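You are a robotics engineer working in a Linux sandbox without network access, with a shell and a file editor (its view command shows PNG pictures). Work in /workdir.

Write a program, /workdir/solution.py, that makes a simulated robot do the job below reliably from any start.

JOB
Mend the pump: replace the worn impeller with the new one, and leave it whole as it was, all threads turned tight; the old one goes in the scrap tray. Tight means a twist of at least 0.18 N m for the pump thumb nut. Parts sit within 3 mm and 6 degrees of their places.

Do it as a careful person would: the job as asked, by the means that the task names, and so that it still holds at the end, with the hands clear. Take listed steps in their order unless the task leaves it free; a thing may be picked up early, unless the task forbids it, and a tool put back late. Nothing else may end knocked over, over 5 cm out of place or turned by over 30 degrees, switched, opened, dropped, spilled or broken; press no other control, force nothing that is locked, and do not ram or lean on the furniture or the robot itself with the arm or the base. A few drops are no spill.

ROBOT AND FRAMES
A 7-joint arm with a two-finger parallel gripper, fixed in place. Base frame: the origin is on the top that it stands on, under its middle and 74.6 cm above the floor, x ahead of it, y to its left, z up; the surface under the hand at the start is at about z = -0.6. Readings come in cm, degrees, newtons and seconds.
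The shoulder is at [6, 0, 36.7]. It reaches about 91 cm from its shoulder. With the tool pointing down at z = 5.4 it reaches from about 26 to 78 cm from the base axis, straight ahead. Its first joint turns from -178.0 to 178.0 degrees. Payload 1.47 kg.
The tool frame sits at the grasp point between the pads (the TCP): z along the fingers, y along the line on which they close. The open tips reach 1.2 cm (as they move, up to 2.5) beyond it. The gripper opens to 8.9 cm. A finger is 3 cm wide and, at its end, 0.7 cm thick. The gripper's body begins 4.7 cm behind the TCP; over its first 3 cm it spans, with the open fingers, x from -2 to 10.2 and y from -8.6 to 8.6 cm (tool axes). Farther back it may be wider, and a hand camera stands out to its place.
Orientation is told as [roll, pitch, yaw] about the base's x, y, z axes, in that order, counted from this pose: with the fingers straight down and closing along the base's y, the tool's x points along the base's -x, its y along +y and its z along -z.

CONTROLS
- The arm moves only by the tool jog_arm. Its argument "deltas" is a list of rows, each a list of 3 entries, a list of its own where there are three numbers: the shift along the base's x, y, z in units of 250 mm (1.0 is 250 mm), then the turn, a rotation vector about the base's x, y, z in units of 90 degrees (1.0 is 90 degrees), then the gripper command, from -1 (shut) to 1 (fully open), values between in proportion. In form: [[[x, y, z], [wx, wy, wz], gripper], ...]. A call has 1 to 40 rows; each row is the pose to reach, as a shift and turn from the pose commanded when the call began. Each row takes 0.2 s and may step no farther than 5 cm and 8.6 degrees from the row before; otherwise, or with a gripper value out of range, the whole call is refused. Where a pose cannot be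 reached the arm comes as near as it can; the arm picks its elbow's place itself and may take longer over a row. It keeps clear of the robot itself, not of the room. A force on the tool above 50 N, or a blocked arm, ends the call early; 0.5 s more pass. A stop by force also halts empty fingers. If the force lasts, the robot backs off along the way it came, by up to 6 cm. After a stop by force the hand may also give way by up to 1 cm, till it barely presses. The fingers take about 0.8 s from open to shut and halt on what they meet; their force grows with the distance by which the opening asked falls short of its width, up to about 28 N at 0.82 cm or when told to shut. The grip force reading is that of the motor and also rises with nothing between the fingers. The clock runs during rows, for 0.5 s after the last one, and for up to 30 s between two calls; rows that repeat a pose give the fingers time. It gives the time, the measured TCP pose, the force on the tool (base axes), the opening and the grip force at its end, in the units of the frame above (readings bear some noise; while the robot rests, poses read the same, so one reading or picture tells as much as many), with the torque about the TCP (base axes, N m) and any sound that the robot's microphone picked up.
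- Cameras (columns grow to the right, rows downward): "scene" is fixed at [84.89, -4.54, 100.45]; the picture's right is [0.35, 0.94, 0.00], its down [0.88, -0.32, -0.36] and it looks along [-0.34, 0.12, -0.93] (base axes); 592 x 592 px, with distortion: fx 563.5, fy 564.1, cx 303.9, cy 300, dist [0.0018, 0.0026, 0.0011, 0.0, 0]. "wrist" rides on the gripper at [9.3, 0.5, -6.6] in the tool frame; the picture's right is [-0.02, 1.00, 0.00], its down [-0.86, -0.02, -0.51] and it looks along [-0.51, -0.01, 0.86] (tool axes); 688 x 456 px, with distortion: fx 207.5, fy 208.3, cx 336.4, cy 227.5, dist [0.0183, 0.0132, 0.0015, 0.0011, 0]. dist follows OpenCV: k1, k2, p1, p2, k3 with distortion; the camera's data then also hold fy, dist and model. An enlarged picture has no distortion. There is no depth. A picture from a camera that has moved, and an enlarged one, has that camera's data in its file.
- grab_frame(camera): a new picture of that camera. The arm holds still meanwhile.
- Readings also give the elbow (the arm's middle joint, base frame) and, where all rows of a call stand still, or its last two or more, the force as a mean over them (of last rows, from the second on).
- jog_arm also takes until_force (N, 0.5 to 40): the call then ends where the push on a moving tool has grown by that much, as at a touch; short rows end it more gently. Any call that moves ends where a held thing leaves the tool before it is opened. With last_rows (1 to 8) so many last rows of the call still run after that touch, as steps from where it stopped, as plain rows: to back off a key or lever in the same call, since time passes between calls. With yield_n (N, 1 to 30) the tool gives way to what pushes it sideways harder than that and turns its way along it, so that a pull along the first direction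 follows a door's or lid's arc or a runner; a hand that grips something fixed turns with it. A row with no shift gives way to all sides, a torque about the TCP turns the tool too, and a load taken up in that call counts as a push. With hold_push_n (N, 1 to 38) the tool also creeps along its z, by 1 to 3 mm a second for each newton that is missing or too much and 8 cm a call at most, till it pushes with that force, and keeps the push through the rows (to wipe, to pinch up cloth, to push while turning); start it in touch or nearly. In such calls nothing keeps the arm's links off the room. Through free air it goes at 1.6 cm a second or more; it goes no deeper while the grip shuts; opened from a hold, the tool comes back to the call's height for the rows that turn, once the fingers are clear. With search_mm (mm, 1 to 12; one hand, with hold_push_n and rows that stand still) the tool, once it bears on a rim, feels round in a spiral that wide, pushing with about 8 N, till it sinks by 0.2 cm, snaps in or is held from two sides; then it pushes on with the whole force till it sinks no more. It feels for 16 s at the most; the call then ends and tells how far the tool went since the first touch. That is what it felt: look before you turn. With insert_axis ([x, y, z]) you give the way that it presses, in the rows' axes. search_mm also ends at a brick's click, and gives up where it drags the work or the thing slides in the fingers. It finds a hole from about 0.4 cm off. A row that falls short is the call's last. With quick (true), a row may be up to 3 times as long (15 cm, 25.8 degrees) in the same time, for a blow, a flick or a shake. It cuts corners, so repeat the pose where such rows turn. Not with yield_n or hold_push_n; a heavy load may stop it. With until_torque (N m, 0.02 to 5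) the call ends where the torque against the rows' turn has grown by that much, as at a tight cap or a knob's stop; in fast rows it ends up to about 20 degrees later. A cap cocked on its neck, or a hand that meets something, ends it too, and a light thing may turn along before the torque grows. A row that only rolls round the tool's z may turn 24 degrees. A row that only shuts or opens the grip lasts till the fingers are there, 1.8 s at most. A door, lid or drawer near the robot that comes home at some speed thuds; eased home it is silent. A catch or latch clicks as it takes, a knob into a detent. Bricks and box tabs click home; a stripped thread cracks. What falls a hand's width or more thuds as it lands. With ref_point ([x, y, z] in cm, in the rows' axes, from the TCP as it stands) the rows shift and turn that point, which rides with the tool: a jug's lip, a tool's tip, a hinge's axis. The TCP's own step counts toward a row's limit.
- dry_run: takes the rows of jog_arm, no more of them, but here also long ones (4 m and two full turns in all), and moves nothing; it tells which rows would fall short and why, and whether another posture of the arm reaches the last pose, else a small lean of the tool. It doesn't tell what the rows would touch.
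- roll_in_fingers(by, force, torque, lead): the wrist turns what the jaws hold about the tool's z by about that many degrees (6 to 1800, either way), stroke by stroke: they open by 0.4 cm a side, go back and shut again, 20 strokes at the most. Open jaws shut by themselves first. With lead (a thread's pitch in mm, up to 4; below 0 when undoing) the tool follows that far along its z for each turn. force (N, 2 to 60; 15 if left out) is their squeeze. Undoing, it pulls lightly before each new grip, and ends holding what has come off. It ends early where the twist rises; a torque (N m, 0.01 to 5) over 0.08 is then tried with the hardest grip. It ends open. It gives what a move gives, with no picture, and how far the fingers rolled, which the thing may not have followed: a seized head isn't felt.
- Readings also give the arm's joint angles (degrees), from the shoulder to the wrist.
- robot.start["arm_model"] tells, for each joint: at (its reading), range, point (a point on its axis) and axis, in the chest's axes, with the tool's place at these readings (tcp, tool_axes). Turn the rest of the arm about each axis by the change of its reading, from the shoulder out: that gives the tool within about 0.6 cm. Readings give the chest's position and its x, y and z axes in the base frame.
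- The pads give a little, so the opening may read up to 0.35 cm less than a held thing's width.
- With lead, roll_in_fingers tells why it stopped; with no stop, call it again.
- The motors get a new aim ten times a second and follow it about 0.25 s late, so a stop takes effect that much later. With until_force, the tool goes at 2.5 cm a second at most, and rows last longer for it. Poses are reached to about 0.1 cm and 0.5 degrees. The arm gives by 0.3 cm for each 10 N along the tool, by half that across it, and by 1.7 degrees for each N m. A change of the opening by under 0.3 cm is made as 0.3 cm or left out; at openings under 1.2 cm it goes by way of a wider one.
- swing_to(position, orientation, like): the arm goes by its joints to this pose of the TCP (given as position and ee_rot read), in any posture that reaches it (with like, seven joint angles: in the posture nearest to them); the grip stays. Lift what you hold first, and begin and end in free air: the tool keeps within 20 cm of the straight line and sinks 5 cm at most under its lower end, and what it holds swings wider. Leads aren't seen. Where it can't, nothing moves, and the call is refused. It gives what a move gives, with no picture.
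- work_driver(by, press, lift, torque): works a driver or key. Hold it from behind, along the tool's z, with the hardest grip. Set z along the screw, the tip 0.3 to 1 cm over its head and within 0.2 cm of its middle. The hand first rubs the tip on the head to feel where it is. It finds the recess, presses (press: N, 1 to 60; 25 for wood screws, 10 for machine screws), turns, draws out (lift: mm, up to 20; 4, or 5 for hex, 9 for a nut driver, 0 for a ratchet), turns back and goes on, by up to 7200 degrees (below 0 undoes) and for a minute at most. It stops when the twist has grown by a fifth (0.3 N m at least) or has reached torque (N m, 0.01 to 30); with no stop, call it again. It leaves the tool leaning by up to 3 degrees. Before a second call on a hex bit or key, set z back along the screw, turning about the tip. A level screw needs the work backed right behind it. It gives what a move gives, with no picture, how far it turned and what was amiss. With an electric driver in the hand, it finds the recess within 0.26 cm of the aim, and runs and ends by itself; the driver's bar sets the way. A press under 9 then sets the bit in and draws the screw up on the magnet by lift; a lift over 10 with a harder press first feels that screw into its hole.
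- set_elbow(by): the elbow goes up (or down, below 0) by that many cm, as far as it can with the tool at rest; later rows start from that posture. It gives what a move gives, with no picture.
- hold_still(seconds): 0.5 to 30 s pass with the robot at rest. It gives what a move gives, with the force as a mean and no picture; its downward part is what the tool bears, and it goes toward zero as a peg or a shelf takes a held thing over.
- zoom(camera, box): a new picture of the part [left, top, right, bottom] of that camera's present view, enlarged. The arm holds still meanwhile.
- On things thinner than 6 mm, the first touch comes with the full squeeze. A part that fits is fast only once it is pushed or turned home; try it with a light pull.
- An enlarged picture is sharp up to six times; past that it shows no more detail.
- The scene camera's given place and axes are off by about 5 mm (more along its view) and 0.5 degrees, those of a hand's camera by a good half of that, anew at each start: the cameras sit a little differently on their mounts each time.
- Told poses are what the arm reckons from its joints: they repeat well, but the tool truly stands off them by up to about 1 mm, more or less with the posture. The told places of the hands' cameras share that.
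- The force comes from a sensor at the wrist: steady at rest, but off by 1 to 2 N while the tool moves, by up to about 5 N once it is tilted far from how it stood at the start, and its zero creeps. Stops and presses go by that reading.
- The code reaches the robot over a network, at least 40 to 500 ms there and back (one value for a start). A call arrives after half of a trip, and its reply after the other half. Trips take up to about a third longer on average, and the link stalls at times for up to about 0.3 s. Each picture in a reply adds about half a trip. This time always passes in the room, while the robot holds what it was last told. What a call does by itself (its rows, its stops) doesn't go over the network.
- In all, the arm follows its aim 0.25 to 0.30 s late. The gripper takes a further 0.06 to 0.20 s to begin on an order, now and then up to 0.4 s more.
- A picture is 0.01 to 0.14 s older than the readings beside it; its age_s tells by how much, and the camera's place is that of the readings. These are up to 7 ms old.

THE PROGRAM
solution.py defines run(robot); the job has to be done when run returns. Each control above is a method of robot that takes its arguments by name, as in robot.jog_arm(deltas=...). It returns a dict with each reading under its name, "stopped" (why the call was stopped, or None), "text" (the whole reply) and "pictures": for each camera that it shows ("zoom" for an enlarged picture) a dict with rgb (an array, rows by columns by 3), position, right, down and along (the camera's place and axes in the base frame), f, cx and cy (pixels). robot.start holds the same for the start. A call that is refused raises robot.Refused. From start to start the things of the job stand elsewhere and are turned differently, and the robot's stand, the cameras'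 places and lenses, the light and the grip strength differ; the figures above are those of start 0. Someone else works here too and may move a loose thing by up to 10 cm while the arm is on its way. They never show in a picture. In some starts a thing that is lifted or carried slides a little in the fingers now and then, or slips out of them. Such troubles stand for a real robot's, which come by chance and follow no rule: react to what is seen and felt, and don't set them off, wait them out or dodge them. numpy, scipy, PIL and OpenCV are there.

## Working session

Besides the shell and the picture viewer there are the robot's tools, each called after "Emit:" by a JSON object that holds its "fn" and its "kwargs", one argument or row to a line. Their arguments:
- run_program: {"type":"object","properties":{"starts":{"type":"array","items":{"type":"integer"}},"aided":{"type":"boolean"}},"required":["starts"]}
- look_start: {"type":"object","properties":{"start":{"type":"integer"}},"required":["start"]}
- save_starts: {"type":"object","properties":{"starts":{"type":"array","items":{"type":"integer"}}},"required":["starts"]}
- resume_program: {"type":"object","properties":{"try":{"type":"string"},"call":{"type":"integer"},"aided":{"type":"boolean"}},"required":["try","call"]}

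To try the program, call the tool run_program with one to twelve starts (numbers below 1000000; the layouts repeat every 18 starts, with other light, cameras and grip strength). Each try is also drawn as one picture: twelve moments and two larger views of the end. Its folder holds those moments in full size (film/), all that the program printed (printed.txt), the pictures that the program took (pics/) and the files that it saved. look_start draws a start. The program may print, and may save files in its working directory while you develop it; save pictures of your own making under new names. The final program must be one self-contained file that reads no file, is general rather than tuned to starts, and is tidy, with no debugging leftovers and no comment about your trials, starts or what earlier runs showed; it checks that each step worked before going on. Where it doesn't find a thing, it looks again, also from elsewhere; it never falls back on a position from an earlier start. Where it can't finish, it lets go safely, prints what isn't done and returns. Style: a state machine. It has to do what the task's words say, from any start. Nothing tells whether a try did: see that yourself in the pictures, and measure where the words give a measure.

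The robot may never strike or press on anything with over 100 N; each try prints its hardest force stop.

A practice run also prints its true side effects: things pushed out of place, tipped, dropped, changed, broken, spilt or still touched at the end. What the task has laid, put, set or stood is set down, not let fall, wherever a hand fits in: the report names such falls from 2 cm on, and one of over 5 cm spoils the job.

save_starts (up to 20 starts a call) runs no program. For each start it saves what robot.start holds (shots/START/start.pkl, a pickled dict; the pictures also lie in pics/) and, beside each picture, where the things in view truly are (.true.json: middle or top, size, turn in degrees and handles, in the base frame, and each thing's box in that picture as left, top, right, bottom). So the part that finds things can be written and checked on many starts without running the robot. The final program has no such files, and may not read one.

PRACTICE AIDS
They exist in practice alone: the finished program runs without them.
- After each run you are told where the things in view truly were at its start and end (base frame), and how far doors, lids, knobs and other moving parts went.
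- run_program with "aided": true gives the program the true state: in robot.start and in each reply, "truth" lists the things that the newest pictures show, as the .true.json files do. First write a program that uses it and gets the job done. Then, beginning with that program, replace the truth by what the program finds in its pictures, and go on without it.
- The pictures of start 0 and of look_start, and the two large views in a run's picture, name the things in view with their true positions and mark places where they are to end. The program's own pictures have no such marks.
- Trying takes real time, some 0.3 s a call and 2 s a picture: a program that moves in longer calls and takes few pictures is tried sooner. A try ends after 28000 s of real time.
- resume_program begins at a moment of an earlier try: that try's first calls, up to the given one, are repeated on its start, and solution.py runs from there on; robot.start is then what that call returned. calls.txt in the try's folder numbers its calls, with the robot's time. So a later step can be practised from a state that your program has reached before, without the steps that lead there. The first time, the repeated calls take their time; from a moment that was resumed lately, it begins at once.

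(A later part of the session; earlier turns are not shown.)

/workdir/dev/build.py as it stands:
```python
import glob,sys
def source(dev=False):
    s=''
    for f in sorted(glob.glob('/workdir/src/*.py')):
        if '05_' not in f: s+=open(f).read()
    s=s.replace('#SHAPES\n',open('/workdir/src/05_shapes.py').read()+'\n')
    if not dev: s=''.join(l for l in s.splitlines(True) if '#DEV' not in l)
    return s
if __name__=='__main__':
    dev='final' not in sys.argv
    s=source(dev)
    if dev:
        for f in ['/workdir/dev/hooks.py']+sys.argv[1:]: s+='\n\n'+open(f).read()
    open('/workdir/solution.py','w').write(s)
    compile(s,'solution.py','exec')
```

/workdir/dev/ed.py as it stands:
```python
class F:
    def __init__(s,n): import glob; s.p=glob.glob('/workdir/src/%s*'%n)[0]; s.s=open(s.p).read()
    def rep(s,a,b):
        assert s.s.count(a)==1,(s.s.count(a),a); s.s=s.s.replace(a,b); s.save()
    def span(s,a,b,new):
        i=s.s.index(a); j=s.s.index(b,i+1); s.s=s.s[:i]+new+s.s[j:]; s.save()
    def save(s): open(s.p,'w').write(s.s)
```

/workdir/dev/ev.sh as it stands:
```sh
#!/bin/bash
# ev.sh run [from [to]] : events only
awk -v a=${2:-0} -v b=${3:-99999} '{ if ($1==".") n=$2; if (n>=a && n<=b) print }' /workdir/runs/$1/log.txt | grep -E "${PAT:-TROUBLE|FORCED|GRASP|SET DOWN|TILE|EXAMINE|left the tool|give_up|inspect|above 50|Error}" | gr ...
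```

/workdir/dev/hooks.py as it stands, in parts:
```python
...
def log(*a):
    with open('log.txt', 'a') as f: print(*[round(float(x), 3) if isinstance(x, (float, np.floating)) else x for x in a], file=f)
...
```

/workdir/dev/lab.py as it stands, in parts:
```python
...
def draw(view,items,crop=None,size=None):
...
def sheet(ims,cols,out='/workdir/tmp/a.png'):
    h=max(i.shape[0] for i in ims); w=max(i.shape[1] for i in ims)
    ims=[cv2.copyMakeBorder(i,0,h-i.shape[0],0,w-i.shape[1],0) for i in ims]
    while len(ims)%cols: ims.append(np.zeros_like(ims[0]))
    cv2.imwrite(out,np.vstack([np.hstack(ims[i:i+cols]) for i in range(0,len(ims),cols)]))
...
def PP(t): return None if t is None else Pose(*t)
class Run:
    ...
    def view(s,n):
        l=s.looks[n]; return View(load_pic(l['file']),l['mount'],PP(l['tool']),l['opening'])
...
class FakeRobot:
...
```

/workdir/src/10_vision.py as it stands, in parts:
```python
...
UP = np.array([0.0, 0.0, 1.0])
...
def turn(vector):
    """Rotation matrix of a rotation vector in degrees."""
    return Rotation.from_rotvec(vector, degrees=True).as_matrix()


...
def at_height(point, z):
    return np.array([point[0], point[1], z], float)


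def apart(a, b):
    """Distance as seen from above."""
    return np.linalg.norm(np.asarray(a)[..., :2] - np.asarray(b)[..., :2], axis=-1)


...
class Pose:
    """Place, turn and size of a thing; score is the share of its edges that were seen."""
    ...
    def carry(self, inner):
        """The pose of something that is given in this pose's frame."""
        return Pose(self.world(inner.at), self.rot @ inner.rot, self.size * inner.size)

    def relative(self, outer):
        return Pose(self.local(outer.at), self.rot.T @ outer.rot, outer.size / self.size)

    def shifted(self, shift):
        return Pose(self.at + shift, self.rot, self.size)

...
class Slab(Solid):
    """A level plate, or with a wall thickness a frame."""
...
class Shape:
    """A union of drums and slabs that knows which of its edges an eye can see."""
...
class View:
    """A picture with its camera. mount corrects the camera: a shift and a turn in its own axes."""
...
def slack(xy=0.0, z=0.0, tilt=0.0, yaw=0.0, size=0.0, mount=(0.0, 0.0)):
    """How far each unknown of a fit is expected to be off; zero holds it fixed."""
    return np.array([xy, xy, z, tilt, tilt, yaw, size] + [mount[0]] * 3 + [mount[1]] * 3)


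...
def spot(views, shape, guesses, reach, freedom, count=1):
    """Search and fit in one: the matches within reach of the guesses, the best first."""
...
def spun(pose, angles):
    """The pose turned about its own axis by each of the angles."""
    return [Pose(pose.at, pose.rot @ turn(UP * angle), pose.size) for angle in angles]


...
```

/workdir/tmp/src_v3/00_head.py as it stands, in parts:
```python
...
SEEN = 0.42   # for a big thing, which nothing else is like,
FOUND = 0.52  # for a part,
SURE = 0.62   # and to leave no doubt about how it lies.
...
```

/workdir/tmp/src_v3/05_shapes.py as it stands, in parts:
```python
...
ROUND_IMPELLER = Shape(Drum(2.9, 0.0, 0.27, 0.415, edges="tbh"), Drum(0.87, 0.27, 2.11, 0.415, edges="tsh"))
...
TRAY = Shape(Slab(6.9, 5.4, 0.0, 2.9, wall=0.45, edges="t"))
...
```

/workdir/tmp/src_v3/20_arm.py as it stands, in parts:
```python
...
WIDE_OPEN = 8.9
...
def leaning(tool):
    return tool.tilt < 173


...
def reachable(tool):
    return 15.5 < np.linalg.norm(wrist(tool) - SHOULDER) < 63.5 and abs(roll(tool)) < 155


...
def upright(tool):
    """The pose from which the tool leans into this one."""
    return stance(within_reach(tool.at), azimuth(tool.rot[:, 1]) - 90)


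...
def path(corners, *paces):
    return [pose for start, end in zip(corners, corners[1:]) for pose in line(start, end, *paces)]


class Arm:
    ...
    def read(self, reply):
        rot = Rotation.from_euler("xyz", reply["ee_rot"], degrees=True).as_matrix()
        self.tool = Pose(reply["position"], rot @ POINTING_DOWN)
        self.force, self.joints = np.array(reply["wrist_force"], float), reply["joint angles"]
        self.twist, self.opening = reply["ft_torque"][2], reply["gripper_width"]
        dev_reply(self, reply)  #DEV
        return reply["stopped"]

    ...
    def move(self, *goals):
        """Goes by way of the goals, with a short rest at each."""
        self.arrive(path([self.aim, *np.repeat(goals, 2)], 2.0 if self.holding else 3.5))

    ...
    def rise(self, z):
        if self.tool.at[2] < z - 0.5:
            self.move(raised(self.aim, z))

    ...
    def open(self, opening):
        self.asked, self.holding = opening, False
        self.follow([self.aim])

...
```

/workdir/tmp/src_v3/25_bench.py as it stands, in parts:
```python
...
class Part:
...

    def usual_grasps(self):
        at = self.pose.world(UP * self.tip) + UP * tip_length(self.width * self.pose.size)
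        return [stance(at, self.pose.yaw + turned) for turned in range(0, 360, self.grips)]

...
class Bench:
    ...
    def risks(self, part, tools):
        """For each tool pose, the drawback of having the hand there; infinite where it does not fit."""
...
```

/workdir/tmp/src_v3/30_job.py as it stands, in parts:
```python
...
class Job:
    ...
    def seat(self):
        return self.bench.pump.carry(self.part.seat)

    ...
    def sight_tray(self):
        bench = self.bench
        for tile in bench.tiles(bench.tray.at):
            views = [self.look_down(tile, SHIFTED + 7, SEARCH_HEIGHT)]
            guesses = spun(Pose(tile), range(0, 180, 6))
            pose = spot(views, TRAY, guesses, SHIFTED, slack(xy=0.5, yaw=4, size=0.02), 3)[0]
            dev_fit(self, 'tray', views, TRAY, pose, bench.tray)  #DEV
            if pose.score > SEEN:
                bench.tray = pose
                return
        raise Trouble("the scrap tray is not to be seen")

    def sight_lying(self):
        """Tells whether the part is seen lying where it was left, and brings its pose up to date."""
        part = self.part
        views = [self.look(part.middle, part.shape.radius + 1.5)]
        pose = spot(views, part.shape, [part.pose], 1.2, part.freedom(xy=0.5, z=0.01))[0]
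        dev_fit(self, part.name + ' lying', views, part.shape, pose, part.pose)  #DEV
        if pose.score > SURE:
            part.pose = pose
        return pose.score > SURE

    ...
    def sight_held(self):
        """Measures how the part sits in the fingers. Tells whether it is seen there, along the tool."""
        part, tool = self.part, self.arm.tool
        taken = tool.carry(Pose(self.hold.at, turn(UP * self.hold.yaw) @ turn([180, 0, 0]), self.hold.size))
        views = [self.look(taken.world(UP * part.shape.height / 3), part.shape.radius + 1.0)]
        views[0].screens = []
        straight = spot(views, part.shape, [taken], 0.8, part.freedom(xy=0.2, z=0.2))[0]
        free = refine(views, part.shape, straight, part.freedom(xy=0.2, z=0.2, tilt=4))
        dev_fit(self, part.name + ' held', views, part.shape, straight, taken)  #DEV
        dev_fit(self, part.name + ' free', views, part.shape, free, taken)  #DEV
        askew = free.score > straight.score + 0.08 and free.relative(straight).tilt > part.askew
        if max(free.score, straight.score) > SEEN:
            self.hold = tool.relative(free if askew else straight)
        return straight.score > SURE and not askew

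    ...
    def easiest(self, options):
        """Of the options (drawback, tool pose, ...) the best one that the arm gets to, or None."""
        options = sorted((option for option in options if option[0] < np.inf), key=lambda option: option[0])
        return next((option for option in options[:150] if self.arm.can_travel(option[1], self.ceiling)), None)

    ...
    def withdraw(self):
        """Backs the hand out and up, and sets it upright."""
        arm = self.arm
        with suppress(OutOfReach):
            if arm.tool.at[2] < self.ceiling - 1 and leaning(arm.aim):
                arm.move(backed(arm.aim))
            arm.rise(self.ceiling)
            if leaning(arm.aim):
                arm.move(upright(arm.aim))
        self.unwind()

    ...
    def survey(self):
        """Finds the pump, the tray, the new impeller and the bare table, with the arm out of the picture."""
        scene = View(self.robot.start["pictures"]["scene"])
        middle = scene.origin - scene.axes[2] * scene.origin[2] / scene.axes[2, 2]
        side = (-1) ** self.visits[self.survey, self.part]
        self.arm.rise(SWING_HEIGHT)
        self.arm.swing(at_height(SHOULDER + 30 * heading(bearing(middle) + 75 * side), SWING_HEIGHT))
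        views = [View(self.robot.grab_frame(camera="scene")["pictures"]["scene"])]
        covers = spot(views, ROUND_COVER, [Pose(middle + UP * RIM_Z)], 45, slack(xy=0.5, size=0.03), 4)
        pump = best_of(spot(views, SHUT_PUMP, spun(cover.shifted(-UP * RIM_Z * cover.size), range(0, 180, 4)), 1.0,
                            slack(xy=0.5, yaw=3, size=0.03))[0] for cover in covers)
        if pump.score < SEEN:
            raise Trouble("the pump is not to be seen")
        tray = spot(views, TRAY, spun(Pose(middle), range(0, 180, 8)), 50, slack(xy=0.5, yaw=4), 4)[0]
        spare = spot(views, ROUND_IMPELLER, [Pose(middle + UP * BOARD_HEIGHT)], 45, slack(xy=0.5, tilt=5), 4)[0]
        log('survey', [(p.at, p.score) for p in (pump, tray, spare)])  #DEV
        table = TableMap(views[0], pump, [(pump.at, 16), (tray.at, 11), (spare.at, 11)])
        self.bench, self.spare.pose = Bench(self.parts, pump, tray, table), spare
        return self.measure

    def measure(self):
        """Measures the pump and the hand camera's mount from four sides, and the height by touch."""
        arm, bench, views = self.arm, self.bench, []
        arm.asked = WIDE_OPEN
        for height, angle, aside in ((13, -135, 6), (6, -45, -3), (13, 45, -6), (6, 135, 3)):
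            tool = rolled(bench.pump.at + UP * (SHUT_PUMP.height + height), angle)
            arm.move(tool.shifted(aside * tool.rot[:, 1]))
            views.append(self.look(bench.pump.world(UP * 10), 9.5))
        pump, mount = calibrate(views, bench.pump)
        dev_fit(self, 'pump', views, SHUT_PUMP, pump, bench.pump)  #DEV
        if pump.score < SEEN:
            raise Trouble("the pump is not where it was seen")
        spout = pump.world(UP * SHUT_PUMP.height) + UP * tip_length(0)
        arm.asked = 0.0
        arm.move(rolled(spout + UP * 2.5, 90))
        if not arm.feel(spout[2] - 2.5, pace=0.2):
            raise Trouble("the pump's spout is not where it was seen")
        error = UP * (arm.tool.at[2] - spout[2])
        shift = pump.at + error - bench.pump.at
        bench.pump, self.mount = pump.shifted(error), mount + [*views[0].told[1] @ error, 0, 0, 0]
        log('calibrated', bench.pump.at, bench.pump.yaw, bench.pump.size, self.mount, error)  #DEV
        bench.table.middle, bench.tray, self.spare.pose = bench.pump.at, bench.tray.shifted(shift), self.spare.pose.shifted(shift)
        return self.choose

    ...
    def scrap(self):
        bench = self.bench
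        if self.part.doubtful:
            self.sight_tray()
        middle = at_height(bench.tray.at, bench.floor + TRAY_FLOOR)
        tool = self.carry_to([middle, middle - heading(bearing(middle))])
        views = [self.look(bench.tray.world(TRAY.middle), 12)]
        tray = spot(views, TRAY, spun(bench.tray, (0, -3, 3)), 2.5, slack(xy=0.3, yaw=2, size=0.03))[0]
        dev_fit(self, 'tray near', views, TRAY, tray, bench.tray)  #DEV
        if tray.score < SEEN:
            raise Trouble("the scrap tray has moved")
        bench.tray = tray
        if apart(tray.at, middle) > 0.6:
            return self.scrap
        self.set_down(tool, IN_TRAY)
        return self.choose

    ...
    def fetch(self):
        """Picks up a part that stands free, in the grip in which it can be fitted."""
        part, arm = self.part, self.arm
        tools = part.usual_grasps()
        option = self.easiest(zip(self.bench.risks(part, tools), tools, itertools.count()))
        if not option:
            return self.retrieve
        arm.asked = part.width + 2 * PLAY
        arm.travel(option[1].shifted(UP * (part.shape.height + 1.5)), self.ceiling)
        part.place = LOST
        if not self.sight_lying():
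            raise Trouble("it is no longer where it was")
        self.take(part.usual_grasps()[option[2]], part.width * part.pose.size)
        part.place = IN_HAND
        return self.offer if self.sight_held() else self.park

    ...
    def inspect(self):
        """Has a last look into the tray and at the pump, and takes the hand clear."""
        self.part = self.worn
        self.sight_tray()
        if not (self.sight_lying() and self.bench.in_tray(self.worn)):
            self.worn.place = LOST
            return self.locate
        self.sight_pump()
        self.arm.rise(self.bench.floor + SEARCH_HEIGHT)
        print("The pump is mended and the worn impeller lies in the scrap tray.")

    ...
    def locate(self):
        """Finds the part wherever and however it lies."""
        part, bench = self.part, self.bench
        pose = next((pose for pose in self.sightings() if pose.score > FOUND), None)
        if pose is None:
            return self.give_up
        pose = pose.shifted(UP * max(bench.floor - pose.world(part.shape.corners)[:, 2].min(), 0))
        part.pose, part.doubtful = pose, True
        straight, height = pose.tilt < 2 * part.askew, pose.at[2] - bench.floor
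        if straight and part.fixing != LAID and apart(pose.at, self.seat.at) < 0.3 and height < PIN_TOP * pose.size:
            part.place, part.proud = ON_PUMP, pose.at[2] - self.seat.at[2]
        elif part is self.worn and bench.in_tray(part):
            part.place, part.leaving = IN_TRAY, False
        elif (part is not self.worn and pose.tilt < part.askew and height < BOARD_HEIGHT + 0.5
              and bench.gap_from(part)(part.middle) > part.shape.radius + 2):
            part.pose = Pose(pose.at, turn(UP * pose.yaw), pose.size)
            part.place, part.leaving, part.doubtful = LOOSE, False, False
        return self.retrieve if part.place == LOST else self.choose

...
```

View /workdir/tmp/a.png

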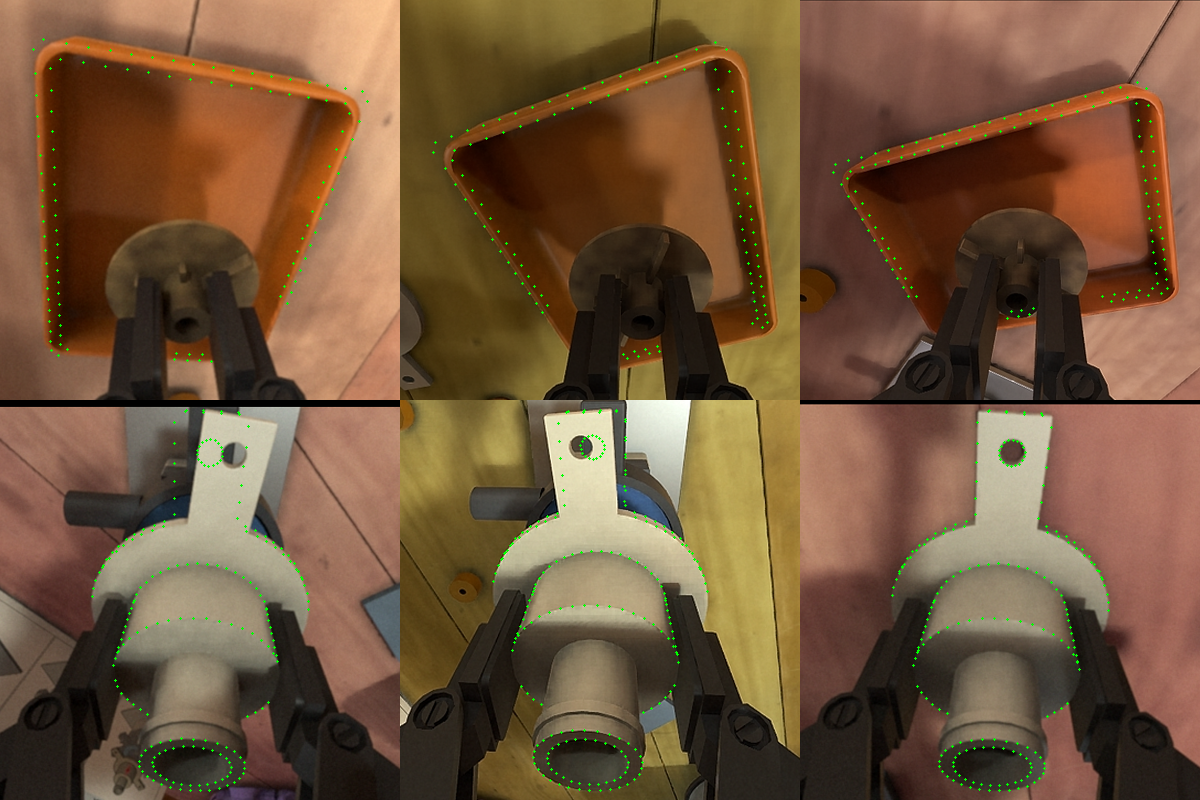

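```bash
cd /workdir && cat > tmp/t.py <<'EOF'
exec(open('dev/lab.py').read())
cases=[]
for d in sorted(glob.glob('runs/024_start*')):
    r=Run(d[5:]); T=None
    for l in r.looks.values():
        t=[x for x in l['truth'] or [] if x['name']=='scrap tray']
        if t: T=t[0]
    print(d[9:],T['size'],T.get('foot_top_z'),round(l['pump'][2],3),round(l['pump'][0][2],2),end='; ')
    for f in r.fits:
        if f['tag'].startswith('tray'):
            l=r.looks[f['n']]; v=r.view(f['n'])
            if l['hold']: v.screens=[(ROUND_IMPELLER,PP(l['tool']).carry(PP(l['hold'])))]
            cases.append((f['tag'],v,Pose(at_height(T['centre'],l['pump'][0][2]),turn(UP*T['yaw']),1.0),T['size'][0]))
print()
pickle.dump([(a,None,None,d) for a,b,c,d in cases],open('tmp/tr.pkl','wb'))
S=Shape(Slab(7,5.5,0,2.9,wall=0.45,edges='t'))
sheet([draw(v,[(S,Pose(p.at,p.rot,s/14))],1.2,500) for t,v,p,s in cases if t=='tray near'][2:9:3],3)
EOF
python3 tmp/t.py
```

```text
start0 [14.0, 11.0, 3.0] [-0.6, 2.4] 1.01 -0.65; start10 [14.0, 11.0, 3.0] [-0.8, 2.2] 0.971 -0.73; start11 [14.0, 11.0, 3.0] [-0.1, 2.9] 0.974 -0.08; start13 [14.0, 11.0, 3.0] [-0.7, 2.3] 0.99 -0.68; start14 [14.0, 11.0, 3.0] [-0.3, 2.7] 0.987 -0.24; start16 [14.0, 11.0, 3.0] [-0.9, 2.1] 0.972 -0.89; start3 [14.0, 11.0, 3.0] [-0.8, 2.2] 0.977 -0.79; start4 [14.0, 11.0, 3.0] [-0.8, 2.2] 1.03 -0.88; start5 [14.0, 11.0, 3.0] [-0.5, 2.5] 1.006 -0.55; start7 [14.0, 11.0, 3.0] [-0.4, 2.6] 0.993 -0.41; start8 [14.0, 11.0, 3.0] [-0.1, 2.9] 1.015 -0.07; start9 [14.0, 11.0, 3.0] [-0.3, 2.7] 0.961 -0.25; 
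```

View /workdir/tmp/a.png

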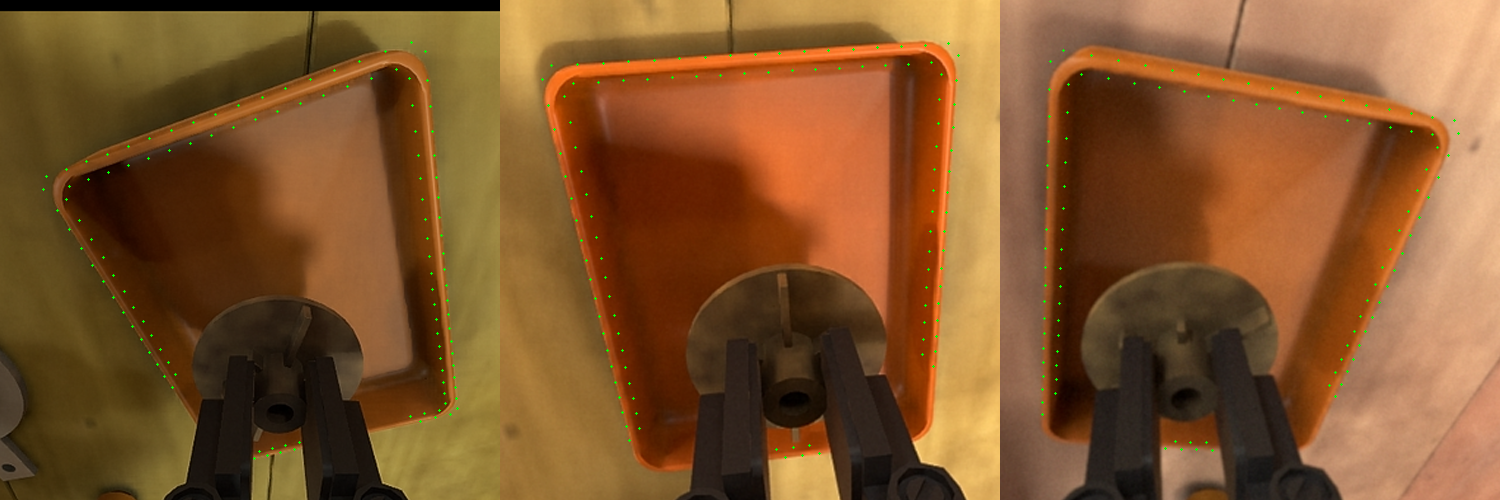

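```bash
cd /workdir && cat > tmp/e.py <<'EOF'
import sys; sys.path.insert(0,'dev')
from ed import F
f=F('10')
f.rep('"""A level plate, or with a wall thickness a frame."""','"""A level plate, or with a wall thickness a frame with rounded corners."""')
f.rep("[:2 if self.wall else 1]:",'[:1 + ("h" in self.edges)]:')
f.rep("length = half[1 - side % 2] - 0.3","length = half[1 - side % 2] - (1.0 if self.wall else 0.3)")
EOF
python3 tmp/e.py; python3 - <<'EOF'
s=open('/workdir/tmp/t.py').read()
s=s[:s.index('print()')].replace("    print(d[9:]","    0 and print(d[9:]")+'''
scenes=[]
for d in sorted(glob.glob('runs/024_start*')):
    v=View(FakeRobot(d[5:]).scene); scenes.append((v,v.origin - v.axes[2] * v.origin[2] / v.axes[2, 2]))
for hx,h,w,e in ((6.9,2.9,0.45,'th'),(7.0,2.85,0.3,'th'),(7.0,2.85,0.3,'t'),(7.0,2.75,0.3,'t'),(7.03,2.8,0.35,'t'),(7.03,2.8,0.35,'th')):
    S=Shape(Slab(hx,hx-1.5,0,h,wall=w,edges=e)); out=[]
    for tag in ('tray near','tray'):
        fs=[(spot([v],S,spun(p,(0,-3,3)),2.5,slack(xy=0.3,yaw=2,size=0.03))[0],p) for t,v,p,_ in cases if t==tag]
        s=np.sort([f.score for f,p in fs]); out+=[s[:2].round(2),np.median(s).round(2),'err %.2f'%max(apart(f.at,p.at) for f,p in fs),'size %.3f'%np.mean([f.size for f,p in fs])]
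    if hx<7.01 and h>2.8:
        sv=np.array([[p.score for p in spot([v], S, spun(Pose(m), range(0, 180, 8)), 50, slack(xy=0.5, yaw=4), 4)[:2]] for v,m in scenes]); out+=['survey',sv[:,0].min().round(2),sv[:,1].max().round(2),(sv[:,0]-sv[:,1]).min().round(2)]
    print(hx,h,w,e,*out)
'''
open('/workdir/tmp/t.py','w').write(s)
EOF
python3 tmp/t.py
```

```text
6.9 2.9 0.45 th [0.43 0.49] 0.58 err 0.90 size 0.997 [0.62 0.64] 0.71 err 0.43 size 1.001 survey 0.6 0.63 0.01
7.0 2.85 0.3 th [0.37 0.48] 0.73 err 0.40 size 1.003 [0.87 0.87] 0.98 err 0.19 size 1.002 survey 0.63 0.63 0.08
7.0 2.85 0.3 t [0.64 0.68] 0.89 err 0.30 size 0.999 [0.68 0.76] 0.88 err 1.00 size 0.999 survey 0.67 0.75 0.01
7.0 2.75 0.3 t [0.59 0.63] 0.87 err 0.37 size 0.998 [0.83 0.88] 0.97 err 0.84 size 0.996
7.03 2.8 0.35 t [0.55 0.58] 0.89 err 0.43 size 0.998 [0.67 0.76] 0.93 err 0.84 size 0.999
7.03 2.8 0.35 th [0.37 0.39] 0.56 err 0.46 size 1.002 [0.84 0.86] 0.94 err 0.19 size 1.003
```

```bash
cd /workdir && cat > tmp/e.py <<'EOF'
import sys; sys.path.insert(0,'dev')
from ed import F
F('05').rep('TRAY = Shape(Slab(6.9, 5.4, 0.0, 2.9, wall=0.45, edges="t"))','TRAY, TRAY_OUTLINE = (Shape(Slab(7.0, 5.5, 0.0, 2.85, wall=0.3, edges=edges)) for edges in ("th", "t"))')
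EOF
python3 tmp/e.py; cat > tmp/t.py <<'EOF'
exec(open('dev/lab.py').read())
for d in sorted(glob.glob('runs/024_start*')):
    v=View(FakeRobot(d[5:]).scene); m=v.origin - v.axes[2] * v.origin[2] / v.axes[2, 2]
    r=Run(d[5:]); l=list(r.looks.values())[-1]; pump,tray=PP(l['pump']),PP(l['tray'])
    fs=spot([v], TRAY, spun(Pose(m), range(0, 180, 8)), 50, slack(xy=0.5, yaw=4), 6)
    w=r.view(l['n']); g=spot([w],TRAY,spun(Pose(pump.at),range(0,180,6)),6,slack(xy=0.5,yaw=4,size=0.02),3)[0]
    print(d[9:],' '.join('%.2f(t%.0f p%.0f)'%(f.score,apart(f.at,tray.at),apart(f.at,pump.at)) for f in fs),'| false at pump %.2f'%g.score)
EOF
python3 tmp/t.py; dev/ev.sh 024_start8 | head -5 | cut -c1-150; grep -B3 -m2 "TROUBLE locate" runs/024_start8/log.txt | cut -c1-330; grep -B6 -A1 "TROUBLE park" runs/024_start0/log.txt | sed 's/ J \[.*//' | cut -c1-170
```

```text
start0 0.63(t2 p33) 0.52(t37 p40) 0.47(t44 p14) 0.47(t70 p39) 0.45(t2 p33) 0.41(t35 p39) | false at pump 0.24
start10 0.73(t1 p26) 0.54(t42 p39) 0.52(t37 p40) 0.44(t38 p41) 0.40(t37 p39) 0.40(t40 p50) | false at pump 0.28
start11 0.72(t1 p31) 0.63(t44 p69) 0.58(t38 p31) 0.54(t40 p33) 0.52(t41 p68) 0.44(t58 p32) | false at pump 0.35
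start13 0.72(t2 p25) 0.55(t37 p28) 0.53(t44 p27) 0.47(t39 p29) 0.47(t56 p41) 0.44(t48 p23) | false at pump 0.27
start14 0.77(t1 p23) 0.55(t34 p44) 0.54(t69 p49) 0.51(t36 p45) 0.47(t33 p42) 0.40(t47 p27) | false at pump 0.35
start16 0.77(t1 p20) 0.60(t34 p37) 0.59(t46 p39) 0.57(t39 p36) 0.55(t32 p40) 0.50(t34 p42) | false at pump 0.40
start3 0.79(t1 p20) 0.53(t54 p41) 0.52(t35 p37) 0.52(t46 p37) 0.48(t42 p22) 0.45(t21 p1) | false at pump 0.33
start4 0.80(t1 p23) 0.64(t54 p72) 0.62(t48 p40) 0.54(t43 p21) 0.54(t43 p21) 0.52(t46 p39) | false at pump 0.30
start5 0.80(t1 p24) 0.58(t53 p31) 0.55(t44 p27) 0.54(t34 p32) 0.51(t54 p64) 0.46(t51 p30) | false at pump 0.23
start7 0.77(t1 p26) 0.57(t2 p25) 0.57(t35 p39) 0.49(t38 p42) 0.48(t54 p53) 0.46(t37 p40) | false at pump 0.37
start8 0.73(t1 p24) 0.62(t54 p33) 0.60(t46 p28) 0.53(t34 p29) 0.53(t42 p62) 0.47(t49 p53) | false at pump 0.27
start9 0.69(t0 p24) 0.62(t32 p45) 0.56(t36 p42) 0.49(t42 p22) 0.46(t31 p43) 0.44(t39 p19) | false at pump 0.27
SET DOWN 2.86 [36.7 -14.4 3.06] roll 10.13 lean 0.0 tilt 0.44
SET DOWN 0.25 [41.65 -44.39 3.01] roll 6.22 lean 0.0 tilt 0.1
SET DOWN 0.33 [25.75 -41.42 3.19] roll 4.51 lean 0.0 tilt 0.22
SET DOWN 1.80 [46.67 -11.39 3.35] roll 0.64 lean 0.0 tilt 0.1
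SET DOWN 0.16 [59.69 -34.37 2.76] roll 2.62 lean 0.0 tilt 0.1
STATE choose worn impeller call 247 t 494.2
STATE locate new impeller call 247 t 494.2
   . 248 496.3 arrive<move [55.37, -50.0, 28.58] [-0.1, 0.1, 134.9] F [0.4, -0.1, -0.5] T 0.0 w 8.88 out of reach, approached as far as the arm can: row 3 (row 3: the arm is stretched; short by 2.4 cm and 0.0 de J [-46  62   4  29  -3  89   0]
TROUBLE locate new impeller the arm does not reach that far
--
STATE choose new impeller call 248 t 496.3
STATE locate new impeller call 248 t 496.3
   . 249 497.4 arrive<move [55.24, -49.87, 29.02] [-0.1, 0.0, 135.0] F [0.2, -0.2, -0.4] T 0.0 w 8.88 out of reach, approached as far as the arm can: row 1 (row 1: the arm is stretched; short by 1.8 cm and 0.0 de J [-46  61   4  30  -3  89   0]
TROUBLE locate new impeller the arm does not reach that far
STATE park cover call 131 t 253.7
SET DOWN 0.183 [55.35 30.41  2.62] roll -1.645 lean 0.0 tilt 0.141
   . 133 266.8 arrive<creep [55.37, 30.39, 7.38] [0.1, 0.0, -150.1] F [0.1, 0.1, -0.2] T 0.0 w 5.6
   . 134 269.2 feel<set_down [55.35, 30.4, 3.91] [0.1, 0.1, -150.1] F [-0.6, 0.2, 0.9] T 0.01 w 5.6 stopped in row 8: FORCE's line, as far alo
   . 135 270.3 strain<feel [55.39, 30.4, 3.91] [0.1, 0.0, -150.2] F [-0.3, 0.7, 1.8] T 0.03 w 5.6
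   . 136 271.4 strain<feel [55.38, 30.44, 3.91] [0.1, 0.1, -150.2] F [0.5, -0.4, 3.6] T -0.01 w 5.6
TROUBLE park cover it bears too early
STATE regroup cover call 136 t 271.4
```

```bash
cd /workdir && cat > tmp/e.py <<'EOF'
import sys; sys.path.insert(0,'dev')
from ed import F
f=F('25')
f.rep('''    def usual_grasps(self):''','''    def guesses(self, pose):
        """The pose and, where that would show, the same spun a little."""
        return spun(pose, np.arange(-21, 22, 1.5)) if self.symmetry else [pose]

    def usual_grasps(self):''')
f=F('30')
f.rep("""            if pose.score > SEEN:
                bench.tray = pose""","""            if pose.score > SURE:
                bench.tray = pose""")
f.rep("spot(views, part.shape, [part.pose], 1.2,","spot(views, part.shape, part.guesses(part.pose), 1.2,")
f.rep("spot(views, part.shape, [taken], 0.8,","spot(views, part.shape, part.guesses(taken), 0.8,")
f.rep("""            arm.rise(self.ceiling)
            if leaning(arm.aim):
                arm.move(upright(arm.aim))
""","""            arm.rise(self.ceiling)
            arm.move(upright(arm.aim))
""")
f.rep("""        tray = spot(views, TRAY, spun(Pose(middle), range(0, 180, 8)), 50, slack(xy=0.5, yaw=4), 4)[0]
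""","""        trays = spot(views, TRAY, spun(Pose(middle), range(0, 180, 8)), 50, slack(xy=0.5, yaw=4), 6)
        tray = max(trays, key=lambda pose: pose.score - apart(pose.at, pump.at) / 200)
""")
f.rep("""        bench.table.middle, bench.tray, self.spare.pose = bench.pump.at, bench.tray.shifted(shift), self.spare.pose.shifted(shift)
""","""        bench.table.middle, bench.tray = bench.pump.at, bench.tray.shifted(shift)
        self.spare.pose = self.spare.pose.shifted(shift)
        arm.asked = WIDE_OPEN
        self.sight_tray()
""")
f.rep("tray = spot(views, TRAY, spun(bench.tray, (0, -3, 3)), 2.5, slack(xy=0.3, yaw=2, size=0.03))[0]","tray = spot(views, TRAY_OUTLINE, spun(bench.tray, (0, -3, 3)), 2.5, slack(xy=0.3, z=0.1, yaw=2))[0]")
f.rep("""        part.pose, part.doubtful = pose, True
        straight,""","""        # Of the spins that look the same, it most likely has the one nearest to its last.
        pose = max(spun(pose, range(0, 360, part.symmetry or 1)), key=lambda same: np.vdot(same.rot, part.pose.rot))
        part.pose, part.doubtful = pose, True
        straight,""")
f.rep("""        option = self.easiest(zip(self.bench.risks(part, tools), tools, itertools.count()))
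""","""        twisted = [5 * (not reachable(self.seat.carry(part.pose.relative(tool)))) for tool in tools]
        option = self.easiest(zip(np.add(self.bench.risks(part, tools), twisted), tools, itertools.count()))
""")
EOF
python3 tmp/e.py; grep -n "arm.asked = WIDE_OPEN" -B8 -A3 src/30_job.py | sed -n '/spout\[2\]/,+12p' | head -30; grep -E "strainer (held|lying|seated)" runs/024_start8/log.txt | sed -E 's/  */ /g' | cut -c1-150
```

```text
330-        if not arm.feel(spout[2] - 2.5, pace=0.2):
331-            raise Trouble("the pump's spout is not where it was seen")
332-        error = UP * (arm.tool.at[2] - spout[2])
333-        shift = pump.at + error - bench.pump.at
334-        bench.pump, self.mount = pump.shifted(error), mount + [*views[0].told[1] @ error, 0, 0, 0]
335-        log('calibrated', bench.pump.at, bench.pump.yaw, bench.pump.size, self.mount, error)  #DEV
336-        bench.table.middle, bench.tray = bench.pump.at, bench.tray.shifted(shift)
337-        self.spare.pose = self.spare.pose.shifted(shift)
338:        arm.asked = WIDE_OPEN
339-        self.sight_tray()
340-        return self.choose
341-
 FIT 178 strainer seated score 0.89 [ 44.68 -28.39 10.27] yaw 142.9 tilt 0.0 d(tool) [-0.02 0. 0.03] TRUE [44.7, -28.4, 10.2] -37.0 0
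 FIT 191 strainer lying score 0.79 [ 46.7 -11.43 1.47] yaw 165.1 tilt 0.0 d(tool) [-0.01 0.02 0.03] TRUE [46.7, -11.4, 1.5] -8.0 0
 FIT 336 strainer lying score 0.92 [ 46.68 -11.42 1.47] yaw 165.1 tilt 0.0 d(tool) [-0.03 -0.01 -0.01] TRUE [46.7, -11.4, 1.5] -8.0 0
 FIT 340 strainer held score 0.91 [ 46.68 -11.45 1.48] yaw 165.1 tilt 0.2 d(tool) [ 0.01 -0.01 -0.01] TRUE [46.7, -11.5, 1.5] -8.0 0
 FIT 343 strainer held score 0.97 [ 44.53 -28.37 14.01] yaw 143.0 tilt 0.2 d(tool) [-0. 0.04 -0.01] TRUE [44.5, -28.3, 14.0] -30.0 0
 FIT 351 strainer seated score 0.85 [ 44.6 -28.31 10.25] yaw 142.7 tilt 0.0 d(tool) [-0.02 -0.01 0.04] TRUE [44.6, -28.3, 10.2] -30.0 0
```

```bash
cd /workdir && python3 - <<'EOF'
import sys; sys.path.insert(0,'dev')
from ed import F
F('30').rep("if tray.score < SEEN:","if tray.score < FOUND:")
EOF
cat > dev/sum.sh <<'EOF'
#!/bin/bash
# sum.sh RUN : setbacks and gaps of each try
for d in /workdir/runs/$1_start*; do echo "== ${d##*_} $(grep -o -E '(thud|crack)[a-z]*' $d/log.txt | sort | uniq -c | tr -d '\n') $(grep -E "offer gap|push gap|press gap" $d/log.txt | awk '{printf "%s%.2f ", substr($1,1,2), $3}') tw $(grep twists $d/log.txt | sed -E 's/ *\]//' | awk '{printf "%s/%d ", $NF, NF-1}')"; grep -v "is mended" $d/out.txt | cut -c18-120 | uniq -c | sed 's/^ *//'; done
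EOF
chmod +x dev/sum.sh; python3 dev/build.py
```

```text
(no output)
```

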